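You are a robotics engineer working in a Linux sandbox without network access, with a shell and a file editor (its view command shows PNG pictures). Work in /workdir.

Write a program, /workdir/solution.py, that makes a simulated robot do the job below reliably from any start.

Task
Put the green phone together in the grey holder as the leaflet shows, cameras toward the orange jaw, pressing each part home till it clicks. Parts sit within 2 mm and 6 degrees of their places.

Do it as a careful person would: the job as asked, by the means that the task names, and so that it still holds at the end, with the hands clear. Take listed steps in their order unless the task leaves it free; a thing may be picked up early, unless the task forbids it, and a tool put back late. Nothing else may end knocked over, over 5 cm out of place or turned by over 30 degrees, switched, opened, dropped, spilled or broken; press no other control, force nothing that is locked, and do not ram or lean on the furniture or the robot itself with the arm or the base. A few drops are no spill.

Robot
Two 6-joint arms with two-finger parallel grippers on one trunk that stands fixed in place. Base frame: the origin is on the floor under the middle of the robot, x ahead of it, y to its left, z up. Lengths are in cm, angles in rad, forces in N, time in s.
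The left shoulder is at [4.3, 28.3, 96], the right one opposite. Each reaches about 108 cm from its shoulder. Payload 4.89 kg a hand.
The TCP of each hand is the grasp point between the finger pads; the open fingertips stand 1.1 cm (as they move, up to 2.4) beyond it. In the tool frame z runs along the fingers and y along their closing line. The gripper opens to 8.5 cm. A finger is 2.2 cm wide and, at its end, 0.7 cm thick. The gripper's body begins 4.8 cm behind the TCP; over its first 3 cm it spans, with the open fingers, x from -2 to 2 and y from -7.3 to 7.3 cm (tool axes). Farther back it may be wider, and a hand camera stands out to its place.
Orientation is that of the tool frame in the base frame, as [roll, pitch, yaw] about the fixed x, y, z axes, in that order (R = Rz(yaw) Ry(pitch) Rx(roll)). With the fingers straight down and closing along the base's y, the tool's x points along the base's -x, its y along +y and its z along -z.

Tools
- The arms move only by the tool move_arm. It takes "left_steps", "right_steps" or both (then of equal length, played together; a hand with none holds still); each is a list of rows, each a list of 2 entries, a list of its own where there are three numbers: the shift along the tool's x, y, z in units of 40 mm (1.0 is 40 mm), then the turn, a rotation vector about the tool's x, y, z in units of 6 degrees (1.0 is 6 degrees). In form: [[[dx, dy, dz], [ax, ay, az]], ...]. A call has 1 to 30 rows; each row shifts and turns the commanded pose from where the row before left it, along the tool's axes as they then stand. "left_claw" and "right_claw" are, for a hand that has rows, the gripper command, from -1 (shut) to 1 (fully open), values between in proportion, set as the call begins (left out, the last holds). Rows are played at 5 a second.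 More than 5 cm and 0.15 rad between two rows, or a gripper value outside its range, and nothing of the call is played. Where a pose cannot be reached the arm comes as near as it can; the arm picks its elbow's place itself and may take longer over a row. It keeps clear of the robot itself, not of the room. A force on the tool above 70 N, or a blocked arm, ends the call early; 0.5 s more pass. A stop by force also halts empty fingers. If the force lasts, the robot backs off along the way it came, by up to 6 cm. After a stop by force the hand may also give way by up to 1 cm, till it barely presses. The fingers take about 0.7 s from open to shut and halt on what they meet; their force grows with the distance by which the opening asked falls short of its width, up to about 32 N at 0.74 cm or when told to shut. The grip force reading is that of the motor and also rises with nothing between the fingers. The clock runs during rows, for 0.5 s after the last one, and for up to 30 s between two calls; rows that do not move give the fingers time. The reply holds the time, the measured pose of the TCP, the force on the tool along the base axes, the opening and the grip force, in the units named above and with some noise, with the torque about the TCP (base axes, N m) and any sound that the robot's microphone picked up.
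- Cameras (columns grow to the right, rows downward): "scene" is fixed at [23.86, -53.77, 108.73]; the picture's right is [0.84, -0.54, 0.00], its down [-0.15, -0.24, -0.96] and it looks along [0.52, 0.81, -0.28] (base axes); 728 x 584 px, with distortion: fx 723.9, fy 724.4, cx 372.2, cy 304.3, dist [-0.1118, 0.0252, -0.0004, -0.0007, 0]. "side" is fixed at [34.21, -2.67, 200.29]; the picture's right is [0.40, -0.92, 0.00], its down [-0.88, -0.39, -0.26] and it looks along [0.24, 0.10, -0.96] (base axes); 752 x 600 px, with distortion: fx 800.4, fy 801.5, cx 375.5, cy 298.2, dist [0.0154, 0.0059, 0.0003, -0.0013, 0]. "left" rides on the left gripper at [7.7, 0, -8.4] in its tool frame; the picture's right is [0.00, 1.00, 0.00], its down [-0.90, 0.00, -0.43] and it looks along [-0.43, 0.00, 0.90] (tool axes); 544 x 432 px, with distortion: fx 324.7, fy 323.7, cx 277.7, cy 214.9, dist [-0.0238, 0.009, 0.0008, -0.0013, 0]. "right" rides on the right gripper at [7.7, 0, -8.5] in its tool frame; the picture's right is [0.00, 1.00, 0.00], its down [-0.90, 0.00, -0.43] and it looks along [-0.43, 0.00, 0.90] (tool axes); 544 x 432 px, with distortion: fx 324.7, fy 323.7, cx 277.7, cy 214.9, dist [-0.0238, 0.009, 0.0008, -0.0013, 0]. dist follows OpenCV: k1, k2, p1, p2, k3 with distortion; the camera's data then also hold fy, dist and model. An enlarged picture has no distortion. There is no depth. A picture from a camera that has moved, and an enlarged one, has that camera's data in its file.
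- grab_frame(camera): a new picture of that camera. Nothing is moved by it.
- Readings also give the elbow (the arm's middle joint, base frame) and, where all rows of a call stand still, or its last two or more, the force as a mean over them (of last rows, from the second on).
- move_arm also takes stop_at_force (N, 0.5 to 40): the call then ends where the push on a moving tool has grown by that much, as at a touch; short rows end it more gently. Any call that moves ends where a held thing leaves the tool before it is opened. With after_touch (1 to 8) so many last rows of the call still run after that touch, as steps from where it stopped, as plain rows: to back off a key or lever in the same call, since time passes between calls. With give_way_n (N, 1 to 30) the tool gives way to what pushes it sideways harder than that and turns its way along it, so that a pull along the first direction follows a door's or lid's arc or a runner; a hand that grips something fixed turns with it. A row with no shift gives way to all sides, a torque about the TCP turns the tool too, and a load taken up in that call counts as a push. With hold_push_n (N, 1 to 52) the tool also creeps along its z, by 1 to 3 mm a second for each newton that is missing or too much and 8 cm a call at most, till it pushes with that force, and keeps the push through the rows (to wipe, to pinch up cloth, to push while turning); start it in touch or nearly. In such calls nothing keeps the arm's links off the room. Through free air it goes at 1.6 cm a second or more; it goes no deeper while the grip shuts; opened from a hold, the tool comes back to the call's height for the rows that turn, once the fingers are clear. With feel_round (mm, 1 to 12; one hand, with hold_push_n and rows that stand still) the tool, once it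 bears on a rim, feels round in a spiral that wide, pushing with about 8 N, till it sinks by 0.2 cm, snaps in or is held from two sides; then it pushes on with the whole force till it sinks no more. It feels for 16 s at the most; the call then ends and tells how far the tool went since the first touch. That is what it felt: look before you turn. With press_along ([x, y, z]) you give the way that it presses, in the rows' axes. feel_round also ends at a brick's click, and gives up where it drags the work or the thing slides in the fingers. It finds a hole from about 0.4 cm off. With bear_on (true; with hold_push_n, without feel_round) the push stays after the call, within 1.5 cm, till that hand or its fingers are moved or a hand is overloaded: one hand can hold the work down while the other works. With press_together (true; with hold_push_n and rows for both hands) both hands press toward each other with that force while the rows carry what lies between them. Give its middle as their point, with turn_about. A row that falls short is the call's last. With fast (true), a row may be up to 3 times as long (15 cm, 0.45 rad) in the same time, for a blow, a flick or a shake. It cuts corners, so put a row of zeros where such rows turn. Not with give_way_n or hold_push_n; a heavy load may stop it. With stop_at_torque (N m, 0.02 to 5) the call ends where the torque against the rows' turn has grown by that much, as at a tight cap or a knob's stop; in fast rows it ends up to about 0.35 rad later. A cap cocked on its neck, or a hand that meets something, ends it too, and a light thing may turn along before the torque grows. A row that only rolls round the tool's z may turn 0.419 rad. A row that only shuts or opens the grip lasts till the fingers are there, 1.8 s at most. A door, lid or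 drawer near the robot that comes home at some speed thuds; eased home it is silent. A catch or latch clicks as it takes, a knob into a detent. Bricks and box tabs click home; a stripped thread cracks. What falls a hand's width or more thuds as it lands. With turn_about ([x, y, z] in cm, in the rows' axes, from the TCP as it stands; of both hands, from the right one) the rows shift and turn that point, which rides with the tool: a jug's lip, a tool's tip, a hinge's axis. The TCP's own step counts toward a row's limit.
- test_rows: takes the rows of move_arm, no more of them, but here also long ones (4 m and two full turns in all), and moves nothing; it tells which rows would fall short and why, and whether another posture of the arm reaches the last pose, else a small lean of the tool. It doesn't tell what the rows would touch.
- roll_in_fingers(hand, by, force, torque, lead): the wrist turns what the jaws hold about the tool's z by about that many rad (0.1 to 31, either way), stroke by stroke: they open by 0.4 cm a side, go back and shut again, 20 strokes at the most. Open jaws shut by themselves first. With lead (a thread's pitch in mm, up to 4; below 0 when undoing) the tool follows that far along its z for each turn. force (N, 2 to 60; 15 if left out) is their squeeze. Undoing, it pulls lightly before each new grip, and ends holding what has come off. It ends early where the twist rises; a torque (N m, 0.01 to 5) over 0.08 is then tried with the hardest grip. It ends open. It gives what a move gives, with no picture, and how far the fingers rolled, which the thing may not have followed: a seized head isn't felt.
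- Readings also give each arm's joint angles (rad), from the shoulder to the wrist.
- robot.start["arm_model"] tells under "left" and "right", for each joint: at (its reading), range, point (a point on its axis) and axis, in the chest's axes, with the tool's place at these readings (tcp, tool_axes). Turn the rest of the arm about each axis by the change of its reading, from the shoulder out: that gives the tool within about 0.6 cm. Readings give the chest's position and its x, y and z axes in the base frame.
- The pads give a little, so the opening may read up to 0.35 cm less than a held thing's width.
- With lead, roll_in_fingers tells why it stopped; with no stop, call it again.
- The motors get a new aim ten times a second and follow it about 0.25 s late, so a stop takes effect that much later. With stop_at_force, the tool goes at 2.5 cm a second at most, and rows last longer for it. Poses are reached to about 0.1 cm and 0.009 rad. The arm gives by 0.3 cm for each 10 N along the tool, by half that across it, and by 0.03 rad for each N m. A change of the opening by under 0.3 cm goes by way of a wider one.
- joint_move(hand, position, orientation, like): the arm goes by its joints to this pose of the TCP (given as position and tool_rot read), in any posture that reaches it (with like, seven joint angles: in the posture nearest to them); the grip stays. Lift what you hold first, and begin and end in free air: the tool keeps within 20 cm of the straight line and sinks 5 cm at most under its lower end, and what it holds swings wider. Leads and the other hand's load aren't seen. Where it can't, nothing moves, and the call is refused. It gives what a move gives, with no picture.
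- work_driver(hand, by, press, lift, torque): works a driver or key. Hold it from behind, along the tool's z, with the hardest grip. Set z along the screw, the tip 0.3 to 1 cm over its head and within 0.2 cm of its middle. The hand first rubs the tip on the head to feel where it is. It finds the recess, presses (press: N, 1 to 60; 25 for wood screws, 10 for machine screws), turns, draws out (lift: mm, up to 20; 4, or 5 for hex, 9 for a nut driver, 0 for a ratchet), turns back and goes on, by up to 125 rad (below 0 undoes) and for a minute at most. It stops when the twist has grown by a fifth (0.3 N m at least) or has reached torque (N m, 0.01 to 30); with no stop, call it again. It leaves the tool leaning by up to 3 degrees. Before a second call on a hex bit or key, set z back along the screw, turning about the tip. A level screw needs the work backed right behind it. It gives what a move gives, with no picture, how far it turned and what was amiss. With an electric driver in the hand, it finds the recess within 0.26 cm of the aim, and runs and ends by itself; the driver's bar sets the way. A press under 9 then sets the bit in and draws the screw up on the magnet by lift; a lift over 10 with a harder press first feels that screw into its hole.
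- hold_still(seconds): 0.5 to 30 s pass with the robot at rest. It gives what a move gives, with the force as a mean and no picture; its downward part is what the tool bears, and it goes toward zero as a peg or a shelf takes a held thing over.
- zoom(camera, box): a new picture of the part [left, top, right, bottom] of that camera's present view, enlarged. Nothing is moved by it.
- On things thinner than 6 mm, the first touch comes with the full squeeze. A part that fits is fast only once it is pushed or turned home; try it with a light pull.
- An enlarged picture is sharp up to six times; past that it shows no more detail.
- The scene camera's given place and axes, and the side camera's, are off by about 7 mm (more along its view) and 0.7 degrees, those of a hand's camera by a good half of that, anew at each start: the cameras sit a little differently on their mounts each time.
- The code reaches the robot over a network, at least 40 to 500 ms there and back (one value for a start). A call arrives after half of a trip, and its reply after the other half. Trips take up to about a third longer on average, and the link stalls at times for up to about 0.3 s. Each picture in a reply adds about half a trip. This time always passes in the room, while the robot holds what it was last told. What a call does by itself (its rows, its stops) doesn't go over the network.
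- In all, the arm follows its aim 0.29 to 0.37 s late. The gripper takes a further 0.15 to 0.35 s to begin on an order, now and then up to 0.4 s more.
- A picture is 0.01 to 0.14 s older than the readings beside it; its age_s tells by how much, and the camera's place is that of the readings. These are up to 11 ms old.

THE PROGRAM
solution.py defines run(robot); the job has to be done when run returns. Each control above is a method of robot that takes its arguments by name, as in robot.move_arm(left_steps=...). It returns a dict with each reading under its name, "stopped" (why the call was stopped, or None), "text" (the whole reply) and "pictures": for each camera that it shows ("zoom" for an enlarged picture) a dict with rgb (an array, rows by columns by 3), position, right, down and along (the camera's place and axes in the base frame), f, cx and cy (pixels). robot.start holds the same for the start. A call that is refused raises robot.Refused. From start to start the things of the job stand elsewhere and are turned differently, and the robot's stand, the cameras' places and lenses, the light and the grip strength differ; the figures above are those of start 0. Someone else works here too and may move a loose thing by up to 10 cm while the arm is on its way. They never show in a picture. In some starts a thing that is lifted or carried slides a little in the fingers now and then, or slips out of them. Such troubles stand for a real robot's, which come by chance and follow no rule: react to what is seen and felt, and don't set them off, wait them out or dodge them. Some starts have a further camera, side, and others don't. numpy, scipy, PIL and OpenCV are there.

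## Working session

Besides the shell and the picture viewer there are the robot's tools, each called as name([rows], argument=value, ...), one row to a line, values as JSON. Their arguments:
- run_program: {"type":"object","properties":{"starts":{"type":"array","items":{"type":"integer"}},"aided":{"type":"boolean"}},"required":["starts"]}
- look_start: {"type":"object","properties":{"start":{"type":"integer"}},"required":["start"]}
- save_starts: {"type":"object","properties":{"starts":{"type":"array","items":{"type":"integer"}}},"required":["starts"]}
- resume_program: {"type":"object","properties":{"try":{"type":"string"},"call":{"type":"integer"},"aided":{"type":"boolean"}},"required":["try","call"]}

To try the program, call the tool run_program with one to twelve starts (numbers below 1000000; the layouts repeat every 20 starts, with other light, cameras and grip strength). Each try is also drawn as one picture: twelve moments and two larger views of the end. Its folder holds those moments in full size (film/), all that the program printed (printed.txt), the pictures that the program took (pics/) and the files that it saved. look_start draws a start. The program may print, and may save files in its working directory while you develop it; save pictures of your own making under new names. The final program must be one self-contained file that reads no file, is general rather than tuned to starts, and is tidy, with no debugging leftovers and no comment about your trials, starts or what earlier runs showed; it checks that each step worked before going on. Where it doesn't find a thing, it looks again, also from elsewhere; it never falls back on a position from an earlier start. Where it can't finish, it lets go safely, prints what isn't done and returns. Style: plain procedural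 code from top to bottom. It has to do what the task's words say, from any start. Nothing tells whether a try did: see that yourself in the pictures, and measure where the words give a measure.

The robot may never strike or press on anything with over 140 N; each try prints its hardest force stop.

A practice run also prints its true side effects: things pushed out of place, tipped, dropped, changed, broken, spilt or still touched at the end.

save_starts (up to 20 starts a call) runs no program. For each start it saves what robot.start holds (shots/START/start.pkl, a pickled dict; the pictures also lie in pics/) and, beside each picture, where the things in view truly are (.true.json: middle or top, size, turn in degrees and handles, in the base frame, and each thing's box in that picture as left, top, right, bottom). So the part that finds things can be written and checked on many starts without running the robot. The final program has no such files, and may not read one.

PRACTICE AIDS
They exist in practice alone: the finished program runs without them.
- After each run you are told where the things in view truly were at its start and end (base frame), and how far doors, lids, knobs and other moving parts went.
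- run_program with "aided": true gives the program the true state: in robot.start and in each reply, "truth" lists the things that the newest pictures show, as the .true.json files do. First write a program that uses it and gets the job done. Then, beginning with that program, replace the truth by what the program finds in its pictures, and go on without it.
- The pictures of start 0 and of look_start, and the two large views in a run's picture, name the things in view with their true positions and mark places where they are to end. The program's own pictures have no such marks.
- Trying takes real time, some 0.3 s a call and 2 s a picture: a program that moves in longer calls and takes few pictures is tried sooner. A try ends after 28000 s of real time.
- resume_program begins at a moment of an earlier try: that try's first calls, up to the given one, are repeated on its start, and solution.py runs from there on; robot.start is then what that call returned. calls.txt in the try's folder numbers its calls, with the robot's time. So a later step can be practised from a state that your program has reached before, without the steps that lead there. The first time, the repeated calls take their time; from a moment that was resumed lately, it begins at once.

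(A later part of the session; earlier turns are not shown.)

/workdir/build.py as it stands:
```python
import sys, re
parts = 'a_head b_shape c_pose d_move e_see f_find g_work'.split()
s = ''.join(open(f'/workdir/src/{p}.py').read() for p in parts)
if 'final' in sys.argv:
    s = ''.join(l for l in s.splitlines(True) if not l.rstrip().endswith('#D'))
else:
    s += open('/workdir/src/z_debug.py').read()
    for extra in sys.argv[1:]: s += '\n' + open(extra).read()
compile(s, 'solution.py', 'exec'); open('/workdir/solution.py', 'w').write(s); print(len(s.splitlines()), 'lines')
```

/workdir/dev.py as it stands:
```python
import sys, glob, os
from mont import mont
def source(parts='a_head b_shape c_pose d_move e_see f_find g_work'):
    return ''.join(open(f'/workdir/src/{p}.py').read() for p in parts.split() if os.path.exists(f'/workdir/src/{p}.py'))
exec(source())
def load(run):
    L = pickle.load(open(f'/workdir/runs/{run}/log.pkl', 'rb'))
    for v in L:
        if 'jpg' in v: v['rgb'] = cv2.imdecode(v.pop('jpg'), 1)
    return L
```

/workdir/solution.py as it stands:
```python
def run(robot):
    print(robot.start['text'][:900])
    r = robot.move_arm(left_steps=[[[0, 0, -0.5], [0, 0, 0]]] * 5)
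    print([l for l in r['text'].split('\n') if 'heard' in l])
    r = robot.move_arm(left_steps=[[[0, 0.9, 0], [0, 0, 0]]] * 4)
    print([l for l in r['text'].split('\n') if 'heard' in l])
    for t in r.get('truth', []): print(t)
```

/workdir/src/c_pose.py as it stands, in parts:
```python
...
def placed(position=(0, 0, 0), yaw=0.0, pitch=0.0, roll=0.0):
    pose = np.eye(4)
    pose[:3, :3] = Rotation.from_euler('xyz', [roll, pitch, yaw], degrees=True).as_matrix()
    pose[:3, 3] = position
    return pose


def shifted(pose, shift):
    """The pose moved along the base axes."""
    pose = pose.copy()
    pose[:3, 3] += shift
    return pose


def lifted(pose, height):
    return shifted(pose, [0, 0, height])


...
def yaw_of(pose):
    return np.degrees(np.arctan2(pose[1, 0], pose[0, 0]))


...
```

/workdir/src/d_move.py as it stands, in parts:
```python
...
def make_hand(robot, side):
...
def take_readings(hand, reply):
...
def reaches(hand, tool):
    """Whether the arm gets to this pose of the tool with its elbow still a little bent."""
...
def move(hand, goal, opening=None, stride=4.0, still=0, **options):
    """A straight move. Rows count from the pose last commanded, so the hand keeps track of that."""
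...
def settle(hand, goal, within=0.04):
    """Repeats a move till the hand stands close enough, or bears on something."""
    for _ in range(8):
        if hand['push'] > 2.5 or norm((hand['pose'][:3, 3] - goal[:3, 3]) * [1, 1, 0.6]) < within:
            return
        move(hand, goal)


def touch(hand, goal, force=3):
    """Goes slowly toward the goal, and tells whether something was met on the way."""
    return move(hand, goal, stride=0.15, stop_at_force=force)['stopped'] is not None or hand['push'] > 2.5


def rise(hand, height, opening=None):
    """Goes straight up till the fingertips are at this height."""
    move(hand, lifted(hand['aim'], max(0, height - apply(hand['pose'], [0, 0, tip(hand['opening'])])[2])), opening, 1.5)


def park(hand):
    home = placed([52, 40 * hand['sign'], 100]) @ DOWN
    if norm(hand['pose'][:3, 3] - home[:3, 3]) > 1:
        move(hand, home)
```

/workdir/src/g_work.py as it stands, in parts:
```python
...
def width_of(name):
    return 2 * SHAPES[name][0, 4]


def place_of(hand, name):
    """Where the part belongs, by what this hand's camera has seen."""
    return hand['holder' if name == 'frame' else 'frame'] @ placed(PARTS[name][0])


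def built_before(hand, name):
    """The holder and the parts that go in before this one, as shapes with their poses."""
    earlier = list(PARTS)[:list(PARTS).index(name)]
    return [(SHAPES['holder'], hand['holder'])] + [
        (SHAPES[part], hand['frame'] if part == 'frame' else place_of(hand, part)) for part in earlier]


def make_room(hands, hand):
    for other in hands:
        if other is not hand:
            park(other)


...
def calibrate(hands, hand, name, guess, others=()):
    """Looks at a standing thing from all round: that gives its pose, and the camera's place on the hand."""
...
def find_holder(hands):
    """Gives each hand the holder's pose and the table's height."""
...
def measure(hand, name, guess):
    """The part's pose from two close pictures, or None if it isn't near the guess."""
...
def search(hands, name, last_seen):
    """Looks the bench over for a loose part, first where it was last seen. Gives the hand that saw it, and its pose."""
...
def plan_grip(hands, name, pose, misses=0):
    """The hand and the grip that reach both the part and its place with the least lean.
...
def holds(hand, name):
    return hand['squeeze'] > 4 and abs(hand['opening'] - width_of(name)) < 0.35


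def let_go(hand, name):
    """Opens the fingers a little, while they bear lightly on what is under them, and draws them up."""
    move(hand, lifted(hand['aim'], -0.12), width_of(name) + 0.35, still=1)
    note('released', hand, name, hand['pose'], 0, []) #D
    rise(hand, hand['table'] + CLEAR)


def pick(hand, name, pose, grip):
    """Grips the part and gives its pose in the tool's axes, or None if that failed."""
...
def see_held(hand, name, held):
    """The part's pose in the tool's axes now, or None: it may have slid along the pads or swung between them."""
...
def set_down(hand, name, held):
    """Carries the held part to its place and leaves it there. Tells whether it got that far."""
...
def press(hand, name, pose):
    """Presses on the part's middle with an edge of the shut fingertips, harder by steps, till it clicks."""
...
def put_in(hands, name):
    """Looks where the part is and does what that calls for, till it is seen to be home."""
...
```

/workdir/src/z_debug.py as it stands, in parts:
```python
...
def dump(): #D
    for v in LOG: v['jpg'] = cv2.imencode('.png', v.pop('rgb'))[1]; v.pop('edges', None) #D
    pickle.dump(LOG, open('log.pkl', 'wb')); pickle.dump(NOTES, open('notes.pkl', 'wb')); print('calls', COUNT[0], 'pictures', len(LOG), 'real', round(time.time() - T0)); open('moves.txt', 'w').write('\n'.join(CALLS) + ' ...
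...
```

resume_program(try="019_start45", call=666, aided=true)

```text
start 45: the program ran to its end; ended at 871 s after 2 calls; force stops 2, the hardest at 95 N; side effects: none; picture: runs/020_start45/film.png
truly, at the start (base frame, cm): bare phone frame middle [84.3, 5.4, 75.5], turned -93.0 degrees; main board middle [82.1, -16.1, 75.4], turned -97.0 degrees; main camera middle [93.1, -16.6, 75.5], turned -97.0 degrees; earpiece middle [86.7, -26.5, 75.4], turned -97.0 degrees; wide camera middle [87.4, -21.1, 75.5], turned -97.0 degrees; usb board middle [91.9, -27.1, 75.4], turned -97.0 degrees; vibration motor middle [92.5, -21.7, 75.4], turned -97.0 degrees; loudspeaker middle [87.9, -16.0, 75.5], turned -97.0 degrees; slim battery middle [92.1, 13.5, 75.4], turned -93.0 degrees; board cover middle [81.2, -24.0, 75.3], turned -97.0 degrees; port cover middle [76.4, -19.9, 75.3], turned -97.0 degrees; green back shell middle [76.1, 19.8, 74.6], turned -81.0 degrees; large parts mat middle [84.5, 9.6, 74.6], turned -93.0 degrees; small parts mat middle [84.8, -20.8, 74.6], turned -97.0 degrees; red tape gun middle [87.4, 35.4, 76.9], turned 10.0 degrees
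truly, at the end (base frame, cm): bare phone frame middle [85.0, -5.0, 76.3], turned -90.0 degrees; main board middle [88.8, -5.9, 76.5], turned -90.0 degrees; main camera middle [90.4, -3.2, 76.8], turned -88.0 degrees; earpiece middle [86.7, -26.6, 75.4], turned -96.0 degrees; wide camera middle [87.4, -21.3, 75.5], turned -97.0 degrees; usb board middle [79.1, -4.2, 76.7], turned -90.0 degrees; vibration motor middle [92.6, -21.2, 75.4], turned -96.0 degrees; loudspeaker middle [75.9, -10.5, 74.5], turned 64.0 degrees; slim battery middle [84.3, -5.0, 76.7], turned -90.0 degrees; board cover middle [81.2, -23.9, 75.3], turned -97.0 degrees; port cover middle [79.3, -3.9, 77.0], turned -92.0 degrees; green back shell middle [85.8, -5.5, 77.1], turned -85.0 degrees; large parts mat middle [84.7, 7.7, 74.6], turned -90.0 degrees; red tape gun middle [87.4, 35.4, 76.9], turned 10.0 degrees; green phone leaflet middle [107.1, -3.8, 88.5], turned -90.0 degrees; brown return carton right wall middle [84.0, 55.0, 74.4], turned to 2.0 degrees (shut 90.0, open 0.0)
truly, parts that move: light switch rocker turns from -7 (shut) to 7 (open) degrees: 7 at the start, 7 to 7 on the way, 7 at the end; brown return carton right wall turns from 90 (shut) to 0 (open) degrees: 2 at the start, 2 to 2 on the way, 2 at the end; brown return carton back wall turns from 90 (shut) to 0 (open) degrees: 178 at the start, 178 to 178 on the way, 178 at the end; brown return carton right top flap turns from 90 (shut) to 0 (open) degrees: -0 at the start, -0 to -0 on the way, -0 at the end
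 1.916, 1.574, -0.265]
right_elbow: [4.03, -40.68, 138.46]
left joints allow a turn about the tool's z of: [3.316, -2.618]
chest position: [-0.01, -0.01, 96.01]
chest axes: [[1.0, 0.0, 0.0], [0.0, 1.0, 0.0], [0.0, 0.0, 1.0]]
stops so far: 2, the hardest at 95 N
[]
[]
{'name': 'bare phone frame', 'centre': [85.0, -5.0, 76.3], 'size': [5.8, 13.0, 0.6], 'yaw': -90.0, 'tilt': 0, 'foot_top_z': [76.0, 76.6]}
{'name': 'main board', 'centre': [88.8, -5.9, 76.5], 'size': [3.4, 2.6, 0.3], 'yaw': -90.0, 'tilt': 0, 'foot_top_z': [76.4, 76.7]}
{'name': 'main camera', 'centre': [90.4, -3.2, 76.8], 'size': [1.5, 1.5, 0.6], 'yaw': -88.0, 'tilt': 0, 'foot_top_z': [76.5, 77.1]}
{'name': 'earpiece', 'centre': [86.7, -26.6, 75.4], 'size': [1.8, 0.9, 0.5], 'yaw': -96.0, 'tilt': 0, 'foot_top_z': [75.2, 75.7]}
{'name': 'wide camera', 'centre': [87.4, -21.3, 75.5], 'size': [1.5, 1.3, 0.5], 'yaw': -97.0, 'tilt': 0, 'foot_top_z': [75.2, 75.7]}
{'name': 'usb board', 'centre': [79.1, -4.2, 76.7], 'size': [3.0, 1.1, 0.3], 'yaw': -90.0, 'tilt': 4, 'foot_top_z': [76.5, 76.9]}
{'name': 'vibration motor', 'centre': [92.6, -21.2, 75.4], 'size': [2.0, 1.0, 0.4], 'yaw': -96.0, 'tilt': 0, 'foot_top_z': [75.2, 75.6]}
{'name': 'loudspeaker', 'centre': [75.9, -10.5, 74.5], 'size': [2.0, 2.3, 0.5], 'yaw': 64.0, 'tilt': 10, 'foot_top_z': [74.0, 75.0]}
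{'name': 'slim battery', 'centre': [84.3, -5.0, 76.7], 'size': [4.5, 6.0, 0.5], 'yaw': -90.0, 'tilt': 0, 'foot_top_z': [76.5, 76.9]}
{'name': 'board cover', 'centre': [81.2, -23.9, 75.3], 'size': [3.4, 2.6, 0.2], 'yaw': -97.0, 'tilt': 0, 'foot_top_z': [75.2, 75.4]}
{'name': 'port cover', 'centre': [79.3, -3.9, 77.0], 'size': [3.0, 1.1, 0.2], 'yaw': -92.0, 'tilt': 4, 'foot_top_z': [76.8, 77.1]}
{'name': 'green back shell', 'centre': [85.8, -5.5, 77.1], 'size': [5.8, 13.0, 0.8], 'yaw': -85.0, 'tilt': 4, 'foot_top_z': [76.3, 78.0]}
{'name': 'large parts mat', 'centre': [84.7, 7.7, 74.6], 'size': [17.0, 25.0, 1.2], 'yaw': -90.0, 'tilt': 0, 'foot_top_z': [74.0, 75.2]}
{'name': 'red tape gun', 'centre': [87.4, 35.4, 76.9], 'size': [30.7, 12.5, 5.8], 'yaw': 10.0, 'tilt': 0, 'foot_top_z': [74.0, 79.8], 'handles': [[78.5, 32.1, 76.9]]}
{'name': 'green phone leaflet', 'centre': [107.1, -3.8, 88.5], 'size': [42.0, 13.6, 29.0], 'yaw': -90.0, 'tilt': 0, 'foot_top_z': [74.0, 103.0]}
{'name': 'brown return carton right wall', 'centre': [84.0, 55.0, 74.4], 'moves': 'turns', 'axis': [-1.0, 0.0, 0.0], 'pivot': [84.0, 62.0, 74.3], 'now': 2.0, 'shut_open': [90.0, 0.0]}
```

```bash
cd /workdir && cp my/sol_v019.py solution.py && cat runs/*/moves.txt runs/0{0,1}*/printed.txt 2>/dev/null | grep -o "heard: [a-z, ]*" | sort | uniq -c; echo; grep -h -B3 "thud\|heard: [a-z]*," runs/01[5-9]*/moves.txt | cut -c1-200 | head -30; grep -n "heard" runs/012*/printed.txt | cut -c1-200;  python3 summ.py 019_start45 -a
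```

```text
      2 heard: pop
      1 heard: pop 
      3 heard: snap
    187 heard: snap 

33:press r t 133.4 at [73.71 -0.94 79.06] err [-0.1  -0.05 -0.  ] F [-0.13 -0.01  2.24] M [0.03, 0.02, -0.01] w 0.01 34.3 heard: snap
44:press r t 147.5 at [73.78 -0.89 78.96] err [-0.03 -0.    1.55] F [-7.82 -4.33 30.57] M [-0.06, 0.25, 0.01] w 0.01 33.1 heard: pop
019_start45 The phone is together. calls 533 pictures 155 real 1172  
 
  holder    s46 CALl71 CALr78  
  frame     s79 M96 l:c93 h88 t(6,5,21) h88 t(1,1,28) M90 [-1,1,17 -0,0,0] P3 P6 P10! M89 [0,4,5 -0,0,-0] CALl80 CALr80  
  main boar s66 M89 r:c91 h77 t(-6,3,34) h64 t(-4,4,39) M78 [-3,-1,14 0,-0,-0] P3! M91 [-1,-2,0 0,0,-0]  
  earpiece  s79 M99 r:c100 h100 t(5,-5,26) h100 t(-1,-1,26) M91 [3,-2,13 0,-0,-0] P3! M70 [1,-2,3 0,-0,-0]  
  main came s66 M100 r:c100 h99 t(-1,-4,25) M99 [-1,-2,12 -0,-0,-1] P3! M95 [2,-5,-1 0,-1,-1]  
  wide came s68 M99 r:c100 h99 t(-10,-1,27) h89 t(7,7,27) h90 t(0,1,28) M76 [0,0,14 0,-0,-1] P3! M79 [-2,-4,5 0,0,-1]  
  usb board s44 M78 r:c86 h87 t(9,-3,47) h68 SLID51(9,2,-5 p11) t(-2,-4,45) M82 [-3,1,14 0,-1,-1] P3! M83 [0,2,-2 -0,-0,-1]  
  vibration s73 M98 r:c100 h93 t(-4,-1,30) M100 [2,1,14 0,-0,0] P3! M100 [2,1,3 0,-0,0]  
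  loudspeak s61 M92 r:c99 h99 t(9,2,19) h98 t(-3,4,21) M86 [-3,2,15 0,-0,-0] P3! M92 [-2,-1,4 0,0,-0]  
  battery   s71 M96 l:c100 LOST0(-691,-1866,257) M98 [25,35,25 0,-1,-0] r:c100 h96 t(-3,7,26) LOST0(-20,-15,15) M97 [-3,-4,-1 0,-0,-1]  
  board cov s75 M99 r:c100 h99 t(-2,8,45) h100 t(-4,-5,46) M100 [-1,-4,18 0,-0,0] P3! M100 [-2,-4,6 0,-0,-0]  
  port cove s78 M92 r:c100 h100 SLID90(-10,-2,6 p-11) t(-1,0,29) M93 [-5,1,20 1,0,0] P3! M97 [1,1,5 0,-0,0]  
  back shel s57 M91 l:c94 DOWN(5,-3,42) M90 l:c93 DOWN(-15,-6,39) LOST0(225,-1196,251) M0 M0 s47 M89 l:c76 h80 SLID89(-15,5,11 p-0) t(6,-6,14) h84 SLID88(-19,1,4 p-1) t(2,7,14) h83 SLID88(-18,0,4 p-1) t(2,-3,12) M84 [2,-1,4 -0,-1,-0] P3! M87 [1,1,-11 0,-1,0]
```

```bash
cd /workdir && cat > exp14.py <<'E'

def heard(r):
    return [l for l in r['text'].split('\n') if 'heard' in l or 'stopped' in l]
def tell(tag, hand, r):
    s = hand['side']
    print(tag, hand['pose'][:3, 3].round(2), 'F', r.get(s + '_mean force', r[s + '_wrist_force']), 'w', hand['opening'], [h[:40] for h in heard(r)], flush=True)
def truth_of(r, key):
    return [(t['name'][:12], t['centre'], t['foot_top_z']) for t in r.get('truth', []) if any(k in t['name'] for k in key)]
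def gauge(hand, name):
    p = measure(hand, name, place_of(hand, name))
    print('   lies', name, None if p is None else (inv(place_of(hand, name)) @ p)[:3, 3].round(2), truth_of(hand['reply'], [name]))
    return p
def pull_test(hands, name, pose):
    hand, grip = plan_grip(hands, name, pose); make_room(hands, hand)
    held = pick(hand, name, pose, grip)
    if held is None: print('no grip'); return
    goal = hand['aim'].copy()
    for i in range(1, 14):
        s = hand['side']
        r = hand['robot'].move_arm(**{s + '_steps': [[[0, 0, -0.025], [0, 0, 0]], [[0, 0, 0], [0, 0, 0]], [[0, 0, 0], [0, 0, 0]]]})
        take_readings(hand, r); tell('pull %d' % i, hand, r)
        if hand['pose'][2, 3] > goal[2, 3] + 0.7: break
    hand['aim'] = hand['pose'].copy()
    hand['clicked'] = False
    if holds(hand, name):
        print('set down', set_down(hand, name, held), hand['clicked'])
    else: rise(hand, hand['table'] + CLEAR, width_of(name) + 1)
    p = gauge(hand, name)
    if p is not None:
        press(hand, name, p); print('pressed again, clicked', hand['clicked']); gauge(hand, name)
def hard_test(hands, name, pose):
    hand = plan_grip(hands, name, pose)[0]; make_room(hands, hand)
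    for lean in range(12, 40, 2):
        goal = (placed(pose[:3, 3] + [0, 0, SHAPES[name][:, 5].max()], yaw_of(pose), -lean) @ DOWN @ placed([-HALF_FINGER, 0, -tip(0)]))
        if reaches(hand, lifted(goal, 1.5)): break
    move(hand, lifted(goal, 1.5), 0, still=3); settle(hand, lifted(goal, 0.5), 0.1)
    for force in (10, 20, 26, 32, 38):
        r = move(hand, lifted(goal, -2.5), stride=0.15, stop_at_force=force); tell('hard %d' % force, hand, r)
        r = move(hand, lifted(goal, 0.3)); tell('   up', hand, r)
    rise(hand, hand['table'] + CLEAR)
    p = gauge(hand, name); hand['clicked'] = False
    if p is not None:
        press(hand, name, p); print('pressed again, clicked', hand['clicked']); gauge(hand, name)
def shell_test(hands):
    name = 'back shell'
    for hand in hands: hand['clicked'] = False
    held = None
    for misses in range(4):
        hand, pose = search(hands, name, None)
        hand, grip = plan_grip(hands, name, pose, misses); make_room(hands, hand)
        held = pick(hand, name, pose, grip)
        if held is not None: break
    place = place_of(hand, name); rise(hand, place[2, 3] + 1.3)
    move(hand, lifted(place @ inv(held), 1.3), stride=2.5, still=1)
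    for du, dv in [(0, 0), (0, .07), (0, -.07), (.07, 0), (-.07, 0), (0, .14), (0, -.14), (.14, 0), (-.14, 0), (0.02, .07), (0.02, .07), (0, 0)]:
        if not holds(hand, name): print('lost'); return
        r = move(hand, lifted(place @ inv(held), 0.8), still=1); tell('   up', hand, r)
        h = see_held(hand, name, held); held = held if h is None else h
        aim = shifted(place, [du, dv, 0]) @ inv(held)
        settle(hand, lifted(aim, 0.65)); touch(hand, lifted(aim, -0.3))
        tell('touch %s' % (inv(place) @ hand['pose'] @ held)[:3, 3].round(2), hand, hand['reply'])
    let_go(hand, name)
def run(robot):
    hands = [make_hand(robot, side) for side in ('left', 'right')]
    for hand in hands: hand['table'] = TABLE_GUESS
    try:
        find_holder(hands)
        for name in list(PARTS)[:-1]:
            pose = put_in(hands, name)
            if name == 'frame':
                for hand in hands: hand['frame'] = calibrate(hands, hand, name, pose, built_before(hand, name))
            if name == 'main camera': print('PULL', name); pull_test(hands, name, pose)
            if name == 'battery': print('HARD', name); hard_test(hands, name, pose)
            if name == 'board cover': print('PULL', name); pull_test(hands, name, pose)
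        shell_test(hands)
    except Exception: traceback.print_exc()
    for hand in hands:
        rise(hand, hand['table'] + CLEAR); park(hand)
    dump()
E
python3 build.py exp14.py
```

```text
1039 lines
```

run_program(starts=[1,45], aided=true)

```text
start 1: the program ran to its end; ended at 1052 s after 813 calls; force stops 0; side effects: none; picture: runs/021_start1/film.png
truly, at the start (base frame, cm): bare phone frame middle [68.1, 12.0, 75.5], turned -90.0 degrees; main board middle [62.9, -13.8, 75.4], turned -92.0 degrees; main camera middle [73.9, -13.4, 75.5], turned -92.0 degrees; earpiece middle [68.3, -23.8, 75.4], turned -92.0 degrees; wide camera middle [68.5, -18.4, 75.5], turned -92.0 degrees; usb board middle [73.5, -24.0, 75.4], turned -92.0 degrees; vibration motor middle [73.7, -18.6, 75.4], turned -92.0 degrees; loudspeaker middle [68.7, -13.2, 75.5], turned -92.0 degrees; slim battery middle [75.4, 20.5, 75.4], turned -90.0 degrees; board cover middle [62.6, -21.8, 75.3], turned -92.0 degrees; port cover middle [57.6, -18.0, 75.3], turned -92.0 degrees; green back shell middle [62.4, 20.4, 75.0], turned -90.0 degrees; small parts mat middle [65.9, -18.3, 74.6], turned -92.0 degrees; large parts mat middle [68.1, 16.2, 74.6], turned -90.0 degrees; red tape gun middle [72.4, 40.4, 76.9], turned 10.0 degrees; green phone leaflet middle [90.8, 4.2, 88.5], turned -86.0 degrees
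truly, at the end (base frame, cm): bare phone frame middle [70.0, 0.0, 76.3], turned -90.0 degrees; main board middle [73.8, -0.9, 76.5], turned -90.0 degrees; main camera middle [75.4, 1.8, 76.6], turned -91.0 degrees; earpiece middle [75.8, -0.1, 76.6], turned -91.0 degrees; wide camera middle [73.8, 1.8, 76.6], turned -89.0 degrees; usb board middle [64.4, 1.1, 76.5], turned -89.0 degrees; vibration motor middle [65.6, 1.6, 76.6], turned -91.0 degrees; loudspeaker middle [64.9, -1.6, 76.6], turned -90.0 degrees; slim battery middle [69.3, 0.0, 76.6], turned -90.0 degrees; board cover middle [73.8, -0.9, 76.8], turned -90.0 degrees; port cover middle [57.6, -17.2, 75.8], turned -92.0 degrees; green back shell middle [62.4, 20.4, 75.0], turned -90.0 degrees; red tape gun middle [72.4, 40.4, 76.9], turned 10.0 degrees; brown return carton right bottom flap middle [61.3, 60.0, 74.4], turned to -0.0 degrees (shut 90.0, open 0.0); brown return carton back bottom flap middle [60.9, 63.0, 75.1], turned to 0.0 degrees (shut 90.0, open 0.0); small parts mat middle [65.9, -18.4, 74.6], turned -92.0 degrees
truly, parts that move: light switch rocker turns from -7 (shut) to 7 (open) degrees: 7 at the start, 7 to 7 on the way, 7 at the end; brown return carton right bottom flap turns from 90 (shut) to 0 (open) degrees: -0 at the start, -0 to -0 on the way, -0 at the end; brown return carton back bottom flap turns from 90 (shut) to 0 (open) degrees: 0 at the start, 0 to 0 on the way, 0 at the end; brown return carton right wall turns from 90 (shut) to 0 (open) degrees: 2 at the start, 2 to 2 on the way, 2 at the end
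PULL main camera
no grip
HARD battery
hard 10 [69.95 -0.03 79.36] F [-0.1, -0.8, 1.2] w 0.0 ['stopped in row 8 (left hand): the force ']
   up [69.84  0.01 79.67] F [0.4, -1.0, -0.5] w 0.0 []
hard 20 [69.91 -0.02 79.37] F [-0.4, 0.2, 0.2] w 0.0 ['stopped in row 11 (left hand): the force']
   up [69.95 -0.03 79.67] F [0.7, -0.2, -0.8] w 0.0 []
hard 26 [69.96 -0.   79.39] F [-0.7, 0.4, 3.0] w 0.0 ['stopped in row 13 (left hand): the force']
   up [69.87  0.03 79.59] F [-0.2, 0.3, -0.2] w 0.0 []
hard 32 [69.89  0.02 79.39] F [0.3, 0.8, 3.4] w 0.0 ['stopped in row 16 (left hand): the force']
   up [69.88  0.04 79.66] F [-0.4, -0.1, 0.0] w 0.0 []
hard 38 [69.9   0.03 79.37] F [-1.6, 0.8, 3.4] w 0.0 ['stopped in row 17 (left hand): the force']
   up [69.77 -0.03 79.57] F [0.8, 0.3, -0.5] w 0.0 []
   lies battery [-0.02  0.   -0.01] [('slim battery', [69.3, 0.0, 76.6], [76.4, 76.8])]
pressed again, clicked False
   lies battery [-0.01 -0.01 -0.01] [('slim battery', [69.3, 0.0, 76.6], [76.4, 76.8])]
PULL board cover
no grip
Traceback (most recent call last):
  File "solution.py", line 1029, in run
    pose = put_in(hands, name)
  File "solution.py", line 917, in put_in
    raise RuntimeError(f'the {name} did not go home')
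RuntimeError: the port cover did not go home
calls 600 pictures 213 real 1362

start 45: the program ran to its end; ended at 913 s after 688 calls; force stops 0; side effects: none; picture: runs/021_start45/film.png
truly, at the start (base frame, cm): bare phone frame middle [84.3, 5.4, 75.5], turned -93.0 degrees; main board middle [82.1, -16.1, 75.4], turned -97.0 degrees; main camera middle [93.1, -16.6, 75.5], turned -97.0 degrees; earpiece middle [86.7, -26.5, 75.4], turned -97.0 degrees; wide camera middle [87.4, -21.1, 75.5], turned -97.0 degrees; usb board middle [91.9, -27.1, 75.4], turned -97.0 degrees; vibration motor middle [92.5, -21.7, 75.4], turned -97.0 degrees; loudspeaker middle [87.9, -16.0, 75.5], turned -97.0 degrees; slim battery middle [92.1, 13.5, 75.4], turned -93.0 degrees; board cover middle [81.2, -24.0, 75.3], turned -97.0 degrees; port cover middle [76.4, -19.9, 75.3], turned -97.0 degrees; green back shell middle [76.1, 19.8, 74.6], turned -81.0 degrees; large parts mat middle [84.5, 9.6, 74.6], turned -93.0 degrees; small parts mat middle [84.8, -20.8, 74.6], turned -97.0 degrees; red tape gun middle [87.4, 35.4, 76.9], turned 10.0 degrees
truly, at the end (base frame, cm): bare phone frame middle [85.0, -5.0, 76.3], turned -90.0 degrees; main board middle [88.8, -5.9, 76.5], turned -90.0 degrees; main camera middle [90.4, -3.2, 76.6], turned -91.0 degrees; earpiece middle [90.8, -5.1, 76.6], turned -90.0 degrees; wide camera middle [88.8, -3.2, 76.6], turned -90.0 degrees; usb board middle [79.4, -3.9, 76.5], turned -91.0 degrees; vibration motor middle [80.6, -3.4, 76.6], turned -89.0 degrees; loudspeaker middle [80.0, -6.6, 76.6], turned -90.0 degrees; slim battery middle [84.3, -5.0, 76.6], turned -90.0 degrees; board cover middle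 [88.8, -5.9, 76.8], turned -89.0 degrees; port cover middle [79.4, -3.9, 76.8], turned -90.0 degrees; green back shell middle [76.2, 19.8, 74.6], turned -81.0 degrees; brown return carton right bottom flap middle [76.3, 55.0, 74.4], turned to -0.0 degrees (shut 90.0, open 0.0); brown return carton back bottom flap middle [75.9, 58.0, 75.1], turned to 0.0 degrees (shut 90.0, open 0.0); brown return carton right wall middle [84.0, 55.0, 74.4], turned to 2.0 degrees (shut 90.0, open 0.0); red tape gun middle [87.4, 35.4, 76.9], turned 10.0 degrees
truly, parts that move: light switch rocker turns from -7 (shut) to 7 (open) degrees: 7 at the start, 7 to 7 on the way, 7 at the end; brown return carton right wall turns from 90 (shut) to 0 (open) degrees: 2 at the start, 2 to 2 on the way, 2 at the end; brown return carton back wall turns from 90 (shut) to 0 (open) degrees: 178 at the start, 178 to 178 on the way, 178 at the end; brown return carton right top flap turns from 90 (shut) to 0 (open) degrees: -0 at the start, -0 to -0 on the way, -0 at the end; brown return carton right bottom flap turns from 90 (shut) to 0 (open) degrees: -0 at the start, -0 to -0 on the way, -0 at the end; brown return carton back bottom flap turns from 90 (shut) to 0 (open) degrees: 0 at the start, 0 to 0 on the way, 0 at the end
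 w 1.47 []
set down True True
   lies main camera [-0.01 -0.02 -0.  ] [('main camera', [90.4, -3.2, 76.6], [76.4, 76.9])]
pressed again, clicked True
   lies main camera [-0.03 -0.03  0.04] [('main camera', [90.4, -3.2, 76.6], [76.4, 76.9])]
HARD battery
hard 10 [84.8  -4.96 79.38] F [0.6, -0.2, 0.8] w 0.0 ['stopped in row 8 (right hand): the force']
   up [84.71 -5.07 79.71] F [-0.2, -0.4, 0.0] w 0.0 []
hard 20 [84.84 -5.11 79.36] F [-2.4, -1.5, 2.9] w 0.0 ['stopped in row 11 (right hand): the forc']
   up [84.8  -4.94 79.57] F [0.1, 0.0, -0.1] w 0.0 []
hard 26 [84.94 -4.92 79.37] F [-0.2, 0.2, 3.0] w 0.0 ['stopped in row 14 (right hand): the forc']
   up [84.93 -5.12 79.7 ] F [-0.4, 0.0, 0.1] w 0.0 []
hard 32 [84.86 -5.24 79.38] F [-0.2, 0.1, 2.7] w 0.0 ['stopped in row 15 (right hand): the forc']
   up [84.76 -4.98 79.48] F [-0.6, 0.5, -0.2] w 0.0 []
hard 38 [84.87 -5.   79.39] F [-1.3, 0.3, 4.1] w 0.0 ['stopped in row 17 (right hand): the forc']
   up [84.8  -5.1  79.46] F [-0.5, 0.7, -1.1] w 0.0 []
   lies battery [-0.01 -0.02 -0.01] [('slim battery', [84.3, -5.0, 76.6], [76.4, 76.8])]
pressed again, clicked False
   lies battery [-0.02 -0.02 -0.01] [('slim battery', [84.3, -5.0, 76.6], [76.4, 76.8])]
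PULL board cover
no grip
Traceback (most recent call last):
ValueError: not enough values to unpack (expected 2, got 0)

During handling of the above exception, another exception occurred:

Traceback (most recent call last):
  File "solution.py", line 1035, in run
    shell_test(hands)
    ~~~~~~~~~~^^^^^^^
  File "solution.py", line 1014, in shell_test
    move(hand, lifted(place @ inv(held), 1.3), stride=2.5, still=1)
                              ~~~^^^^^^
numpy.linalg.LinAlgError: 0-dimensional array given. Array must be at least two-dimensional
calls 527 pictures 154 real 1127
```

```bash
cd /workdir && head -22 runs/021_start45/printed.txt | cut -c1-160; python3 summ.py 021 | cut -c1-900; cat vw.py; grep -n "port cover" runs/021_start1/moves.txt | head -24 | cut -c1-170
```

```text
PULL main camera
pull 1 [90.05 -3.12 79.22] F [1.11, -4.31, 0.49] w 1.47 []
pull 2 [90.04 -3.13 79.23] F [1.59, -3.9, -0.99] w 1.47 []
pull 3 [90.01 -3.03 79.55] F [0.8, -1.86, -0.57] w 1.47 ['heard: pop']
pull 4 [90.02 -3.05 79.54] F [0.12, -1.5, 0.15] w 1.47 []
pull 5 [90.01 -3.05 79.75] F [0.04, 0.16, -0.26] w 1.47 []
pull 6 [90.01 -3.05 79.75] F [-0.05, 0.2, -0.1] w 1.47 []
pull 7 [89.9  -3.01 79.95] F [-0.17, -0.08, 0.34] w 1.47 []
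set down True True
   lies main camera [-0.01 -0.02 -0.  ] [('main camera', [90.4, -3.2, 76.6], [76.4, 76.9])]
pressed again, clicked True
   lies main camera [-0.03 -0.03  0.04] [('main camera', [90.4, -3.2, 76.6], [76.4, 76.9])]
HARD battery
hard 10 [84.8  -4.96 79.38] F [0.6, -0.2, 0.8] w 0.0 ['stopped in row 8 (right hand): the force']
   up [84.71 -5.07 79.71] F [-0.2, -0.4, 0.0] w 0.0 []
hard 20 [84.84 -5.11 79.36] F [-2.4, -1.5, 2.9] w 0.0 ['stopped in row 11 (right hand): the forc']
   up [84.8  -4.94 79.57] F [0.1, 0.0, -0.1] w 0.0 []
hard 26 [84.94 -4.92 79.37] F [-0.2, 0.2, 3.0] w 0.0 ['stopped in row 14 (right hand): the forc']
   up [84.93 -5.12 79.7 ] F [-0.4, 0.0, 0.1] w 0.0 []
hard 32 [84.86 -5.24 79.38] F [-0.2, 0.1, 2.7] w 0.0 ['stopped in row 15 (right hand): the forc']
   up [84.76 -4.98 79.48] F [-0.6, 0.5, -0.2] w 0.0 []
hard 38 [84.87 -5.   79.39] F [-1.3, 0.3, 4.1] w 0.0 ['stopped in row 17 (right hand): the forc']
021_start1 PULL main camera no grip HARD battery hard 10 [69.95 -0.03 79.36] F [-0.1, -0.8, 1.2] w 0.0 ['stopped in row 8 (left hand): the force ']    up [69.84  
  frame     s88 M97 l:c98 h91 t(2,-6,17) h90 t(5,2,16) M90 [2,1,16 -0,0,-0] P3 P6 P10! M92 [1,-1,1 -0,0,-0] CALl88 CALr85  
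  main came s71 M99 r:c99 h97 t(0,0,22) M99 [-2,0,11 0,-0,-1] P3! M99 [-1,-3,0 0,-0,-1] l:c99 DOWN(-3,-10,26)  
  battery   s77 M96 l:c100 h98 t(-4,4,15) M100 [-3,2,12 0,-0,-0] P3! M100 [2,1,-1 0,-0,-0] M100 P3 P6 P10 P14 M100  
  board cov s88 M99 r:c100 M98 r:c99 h100 t(3,-1,39) M100 [1,-1,20 0,-0,-0] P3! M100 [-1,0,4 0,-0,-0] r:c100 DOWN(10,4,26)  
  port cove s88 M99 r:c100 M28 M31 s31 M18 M17 s30 M10 M0 s25 M13 M9 s41 M48 M22 s37 M0 M0 s35 M14 M39 s47 M24 s36 M8 M44 s34 M0 M10 s51 M68 r:c100 DOWN(17,5,32) M81 r:c81 DOWN(6,-2,11) M66 r:c78 DOWN(-10,1,22) M71 r:c81 DOWN(-5,23,28) M80 r:c78 DOWN(-1,13,16) M71 r:c81 DOWN(-20,0,18) M83 r:c100 DOWN(7,6,33) M80 r:c81 M100 r:c100 DOWN(13,-1,30) M80 r:c96 DOWN(5,3,29) M78 r:c78 DOWN(-3,-10,22) M75 r:c80 DOWN(-7,-11,14) M100 r:c100 DOWN(-7,-1,34)
021_start45 PULL main camera pull 1 [90.05 -3.12 79.22] F [1.11, -4.31, 0.49] w 1.47 [] pull 2 [90.04 -3.13 79.23] F [1.59, -3.9, -0.99] w 1.47 [] pull 3 [90.01 - 
  main came s66 M99 r:c100 h94 t(9,4,26) h98 t(0,-4,25) M99 [-2,3,15 -0,-0,0] P3! M100 [-3,-1,4 -0,-0,0] r:c98 DOWN(1,14,16) h94 t(-2,0,6) M99 P3! M97  
  battery   s71 M86 l:c100 h97 t(-3,1,1) M98 [-1,-3,-3 0,-0,-0] M98 P3 P6 P10 P14 M97  
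  board cov s76 M100 r:c100 h100 SLID97(-4,-5,5 p-4) t(0,7,42) h100 t(-4,3,41) M100 [-2,1,17 0,-0,1] P3! M100 [-1,-2,6 0,-0,1] r:c100 DOWN(-12,-6,23)  
  back shel s57 M89 l:c94 DOWN(46,-21,42) s54 M91 l:c93 DOWN(-23,-22,46) s54 M91 l:c94 DOWN(-14,-1,41) s57 M90 l:c94 DOWN(2,-4,53)
from dev import *
run=glob.glob(f'/workdir/runs/{sys.argv[1]}*')[0].split('/')[-1]; L=load(run); ims=[]
for i in sys.argv[2:]:
    im=L[int(i)]['rgb'][:,:,::-1].copy(); cv2.putText(im,i,(4,20),0,.7,(0,0,255),2); ims.append(im)
mont(ims,'/workdir/my/t.png',min(4,len(ims)),(400,318))
587:    # scout r port cover q 0.89 [ 57.63 -17.93  75.19] [0. 0. 0.] views [128] 
590:    # measure r port cover q 0.99 [-0.1  -0.1   0.09] [ 0.8  0.5 -1.8] views [129, 130] 
591:    # lies r port cover q 0.00 [ -6.85 -19.11  -1.41] [ 0.8  0.5 -1.8] views [] 
593:    # check r port cover q 1.00 [ 0.01  0.01 -0.01] [-0.4 -0.6 -0.1] views [131] 
597:    # down r port cover q 0.00 [ 0.01 -0.02  0.02] [-0.2 -0.1  0.2] views [] 
605:    # measure r port cover q 0.28 [ 0.07 -0.09 -0.21] [2.8 4.8 2. ] views [132, 133] 
608:    # measure r port cover q 0.32 [-0.64  0.36  1.56] [-1.9 12.5  0.2] views [134, 135] 
610:    # scout r port cover q 0.32 [63.15 -2.77 75.19] [  0.   0. 180.] views [136] 
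613:    # measure r port cover q 0.19 [-0.1   0.07 -0.25] [-0.2 -0.1  0. ] views [137, 138] 
616:    # measure r port cover q 0.18 [0.37 0.06 0.4 ] [-0.   0.6 -2.9] views [139, 140] 
617:    # scout r port cover q 0.31 [65.8  -3.79 75.19] [ 0.  0. 80.] views [136] 
620:    # measure r port cover q 0.10 [ 0.05 -0.11 -0.51] [ 1.  -3.7  7.2] views [141, 142] 
623:    # measure r port cover q 0.00 [-0.06  0.1  -0.2 ] [ 0.   0.  -1.5] views [143, 144] 
624:    # scout r port cover q 0.26 [61.86 -4.06 75.19] [   0.    0. -100.] views [136] 
627:    # measure r port cover q 0.13 [ 0.28 -0.53  1.74] [-8.  -2.6  9.3] views [145, 146] 
630:    # measure r port cover q 0.10 [ 0.   -0.07  0.3 ] [-7.  -8.4  1.2] views [147, 148] 
632:    # scout r port cover q 0.41 [63.05 -2.71 75.19] [  0.   0. 180.] views [149] 
635:    # measure r port cover q 0.49 [-0.03  0.12 -0.67] [ 0.5 -0.3 -0.2] views [150, 151] 
638:    # measure r port cover q 0.23 [ 0.16 -0.08 -0.31] [ 0.4 -1.3 -4.7] views [152, 153] 
639:    # scout r port cover q 0.38 [64.61 -1.42 75.19] [  0.   0. 170.] views [149] 
642:    # measure r port cover q 0.00 [-1.44 -0.21 -9.61] [ 0.   0.  10.5] views [154, 155] 
645:    # measure r port cover q 0.00 [3.62 0.46 5.4 ] [ 0.  0. -0.] views [156, 157] 
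646:    # scout r port cover q 0.36 [73.58 -1.55 75.19] [  0.   0. 180.] views [149] 
649:    # measure r port cover q 0.14 [1.22 0.02 2.96] [-10.3   6.7   7.2] views [158, 159] 
```

```bash
cd /workdir && sed -n 588,604p runs/021_start1/moves.txt | cut -c1-170; python3 vw.py 021_start1 129 130 131 132 133 210 211 212; grep -n -A8 "check l back" runs/021_start45/moves.txt | cut -c1-170 | head -44
```

```text
543 r t 709.7 n 9 at [ 59.82 -15.18  81.05] miss [-0.02 -0.25 -0.18] rot [-2.  2.  2.] F [0.42, 0.27, -0.42] w 3.95 0.1 q4 1.84 
545 r t 711.3 n 4 at [ 59.85 -20.91  81.17] miss [ 0.01  0.02 -0.06] rot [-2.  2.  2.] F [-0.34, -0.88, 0.0] w 3.95 0.1 q4 1.91 
    # measure r port cover q 0.99 [-0.1  -0.1   0.09] [ 0.8  0.5 -1.8] views [129, 130] 
    # lies r port cover q 0.00 [ -6.85 -19.11  -1.41] [ 0.8  0.5 -1.8] views [] 
547 r t 713.7 n 4 at [ 57.55 -17.94  79.4 ] miss [0.01 0.12 0.11] rot [-3. -1.  4.] F [-0.23, 0.24, 0.1] w 3.75 0.0 q4 1.95 
    # check r port cover q 1.00 [ 0.01  0.01 -0.01] [-0.4 -0.6 -0.1] views [131] 
549 r t 714.9 n 1 at [ 57.43 -18.03  78.34] miss [-0.11  0.03 -0.05] rot [-3. -1.  4.] F [0.2, 0.0, 0.3] w 3.75 0.1 q4 1.96 
550 r t 716.8 n 6 at [ 57.57 -18.05  77.61] miss [0.03 0.01 0.12] rot [-3. -1.  4.] F [0.5, 0.6, -0.1] w 3.75 0.2 q4 1.96 
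551 r t 717.7 n 1 at [ 57.55 -18.07  77.51] miss [ 0.01 -0.01  0.02] rot [-3. -1.  4.] F [0.6, 0.3, 0.6] w 3.75 0.1 q4 1.96 
    # down r port cover q 0.00 [ 0.01 -0.02  0.02] [-0.2 -0.1  0.2] views [] 
552 r t 719.6 n 1 at [ 57.56 -18.07  77.52] miss [ 0.01 -0.    0.02] rot [-3. -1. -4.] F [0.07, 0.16, 0.17] w 3.17 0.1 q4 1.96 
553 r t 721.1 n 1 at [ 57.56 -18.07  77.51] miss [ 0.   -0.   -0.01] rot [-3. -1. -4.] F [-0.06, -0.08, -0.3] w 2.98 3.2 q4 1.96 
554 r t 722.3 n 1 at [ 57.55 -18.06  77.51] miss [-0.01  0.01 -0.  ] rot [-3. -1. -4.] F [-0.47, -0.41, 1.8] w 2.33 0.0 q4 1.96 stopped in row 1 (right hand): the held th
555 r t 723.6 n 1 at [ 57.55 -18.06  77.51] miss [0. 0. 0.] rot [-3. -1. -4.] F [0.04, 0.06, 0.03] w 3.72 0.0 q4 1.96 
556 r t 724.9 n 3 at [ 57.54 -17.97  80.59] miss [-0.01  0.09 -0.  ] rot [-3. -1. -4.] F [0.7, -0.4, 0.1] w 3.79 0.1 q4 1.94 
557 r t 726.8 n 3 at [ 59.8  -15.02  81.14] miss [ 0.06  0.01 -0.19] rot [-6.  4. -4.] F [0.28, 0.11, -0.28] w 3.92 0.1 q4 1.84 
559 r t 728.4 n 4 at [ 59.78 -20.86  81.38] miss [0.04 0.17 0.05] rot [-2.  2. -4.] F [-0.15, -0.64, -0.03] w 3.92 0.1 q4 1.91 
683:    # check l back shell q 0.94 [-0.    0.01  0.05] [-0.1 -0.3 -0.1] views [141] 
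684-634 l t 843.3 n 1 at [75.96 19.88 77.13] miss [-0.04  0.01 -0.06] rot [-4. -3. -4.] F [-1.0, 0.0, 0.6] w 6.66 0.1 q4 1.50 
685-635 l t 845.0 n 6 at [76.48 19.78 76.73] miss [ 0.48 -0.09  0.44] rot [-6. -3. -4.] F [-0.5, 0.5, 1.7] w 6.66 0.0 q4 1.48 stopped in row 6 (
686-    # down l back shell q 0.00 [ 0.46 -0.21  0.42] [-0.4 -0.1 -0.3] views [] 
687-636 l t 847.0 n 1 at [76.55 19.71 76.87] miss [ 0.07 -0.07  0.14] rot [-7. -4. -4.] F [-0.03, 0.08, 2.7] w 6.07 0.3 q4 1.48 
688-637 l t 848.5 n 1 at [76.53 19.73 76.69] miss [ 0.   -0.   -0.14] rot [-5. -0. -4.] F [-0.03, 0.11, 2.78] w 7.13 0.1 q4 1.47 
689-638 l t 849.6 n 1 at [76.56 19.67 77.05] miss [ 0.03 -0.06  0.32] rot [-9. -2. -5.] F [-0.92, 0.07, 6.44] w 5.32 1.7 q4 1.47 
690-639 l t 851.2 n 1 at [76.55 19.68 77.06] miss [-0.   -0.01  0.11] rot [-8. -1. -4.] F [-0.19, 0.1, 0.53] w 6.57 0.2 q4 1.47 
691-640 l t 853.2 n 2 at [76.48 19.77 79.73] miss [-0.07  0.09 -0.27] rot [-8. -1. -4.] F [-0.1, 0.6, -0.8] w 6.57 0.1 q4 1.47 
--
698:    # check l back shell q 0.94 [0.04 0.01 0.02] [-0.3 -0.  -0. ] views [145] 
699-649 l t 865.9 n 1 at [78.46 20.04 77.25] miss [ 0.1  -0.13  0.02] rot [-1.  1. -6.] F [0.2, 0.3, -0.3] w 6.6 0.1 q4 1.46 
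700-650 l t 868.1 n 7 at [78.16 19.94 76.8 ] miss [-0.2  -0.23  0.47] rot [-3.  2. -6.] F [0.8, -0.2, 0.7] w 6.6 0.5 q4 1.47 stopped in row 7 (
701-    # down l back shell q 0.00 [-0.23 -0.22  0.46] [-0.2  0.1 -0.4] views [] 
702-651 l t 869.5 n 3 at [78.33 20.   80.  ] miss [ 0.17  0.06 -0.01] rot [-3.  2. -6.] F [-0.4, -0.1, -0.2] w 6.6 0.0 q4 1.46 
703-652 l t 872.8 n 13 at [ 74.52  11.86 120.95] miss [-0.45 -0.11  0.18] rot [-2. -1. -4.] F [-0.8, -0.13, 0.71] w 8.5 0.1 q4 0.55 
704-    # scout l back shell q 0.55 [75.97 19.32 75.2 ] [ 0.  0. 10.] views [146] 
705-654 l t 876.4 n 11 at [80.28 22.49 88.54] miss [0.43 0.17 0.05] rot [-6. -5. -6.] F [0.22, 0.13, -0.49] w 6.86 0.1 q4 1.20 
706-656 l t 878.1 n 4 at [79.74 16.38 88.65] miss [-0.11  0.06  0.16] rot [-6. -5. -6.] F [-0.14, -0.34, -0.11] w 6.86 0.1 q4 1.14 
--
709:    # check l back shell q 0.94 [-0.02 -0.01  0.04] [ 0.  -0.2 -0.1] views [149] 
710-660 l t 882.4 n 1 at [73.76 19.34 77.1 ] miss [ 0.08 -0.08 -0.05] rot [-7.  1. -7.] F [0.3, 1.0, -0.5] w 6.66 0.1 q4 1.51 
711-661 l t 884.1 n 6 at [73.54 19.45 76.66] miss [-0.14  0.03  0.41] rot [-9.  0. -7.] F [0.4, 1.3, 0.7] w 6.66 0.0 q4 1.52 stopped in row 5 (
712-    # down l back shell q 0.00 [-0.14 -0.01  0.41] [-0.5  0.1 -0.4] views [] 
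713-662 l t 885.4 n 1 at [73.57 19.36 76.78] miss [ 0.03 -0.09  0.12] rot [-12.  -2.  -8.] F [-0.18, -1.09, 2.22] w 6.08 1.6 q4 1.52 
714-663 l t 886.5 n 1 at [73.56 19.39 76.91] miss [-0.01  0.03  0.13] rot [ 1. -6.  1.] F [-0.01, -2.7, 5.13] w 5.77 2.8 q4 1.52 
715-664 l t 888.7 n 1 at [73.58 19.36 76.98] miss [ 0.02 -0.02  0.11] rot [-0. -0.  4.] F [-1.04, -1.06, 6.04] w 5.29 3.2 q4 1.52 
716-665 l t 890.5 n 1 at [73.58 19.38 77.  ] miss [0.01 0.01 0.05] rot [-2. -0.  4.] F [-0.08, 0.27, 0.42] w 6.64 0.1 q4 1.52 
717-666 l t 891.8 n 3 at [73.62 19.49 79.54] miss [ 0.04  0.11 -0.46] rot [ 7. -5.  4.] F [0.0, 0.5, 0.1] w 6.64 0.1 q4 1.51 
--
724:    # check l back shell q 0.94 [-0.02 -0.01  0.04] [-0.  -0.2 -0. ] views [153] 
725-675 l t 904.6 n 1 at [76.07 19.87 77.12] miss [ 0.04 -0.01 -0.05] rot [10. -4.  4.] F [0.1, 0.6, 0.3] w 6.54 0.1 q4 1.49 
726-676 l t 906.1 n 6 at [76.04 19.86 76.8 ] miss [ 0.01 -0.02  0.53] rot [ 8. -4.  4.] F [0.1, 0.2, 0.8] w 6.54 0.6 q4 1.49 stopped in row 4 (
727-    # down l back shell q 0.00 [ 0.02 -0.04  0.53] [ 0.4 -0.3  0.2] views [] 
728-677 l t 907.5 n 3 at [75.98 19.8  79.96] miss [-0.06 -0.06 -0.08] rot [10. -4.  4.] F [0.5, -0.7, 0.1] w 6.54 0.0 q4 1.49 
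729-678 l t 908.4 n 1 at [75.99 19.8  79.94] miss [-0.01 -0.02 -0.04] rot [10. -4.  4.] F [-0.27, -0.3, -0.07] w 6.54 0.1 q4 1.49 
730-679 l t 909.4 n 1 at [76.05 19.88 80.05] miss [ 0.06  0.07 -0.01] rot [ 8. -4.  5.] F [-0.5, -0.4, 0.4] w 6.54 0.0 q4 1.48 
731-680 l t 912.1 n 10 at [ 51.91  39.73 100.24] miss [-0.09 -0.27  0.24] rot [ 6. -4.  9.] F [-0.3, 0.7, -0.4] w 6.54 0.1 q4 2.00 
732-681 r t 913.1 n 1 at [ 52.26 -39.89  99.91] miss [0.13 0.03 0.03] rot [ 4. -0. -2.] F [-0.08, -0.15, 0.16] w 3.98 0.1 q4 2.00 
```

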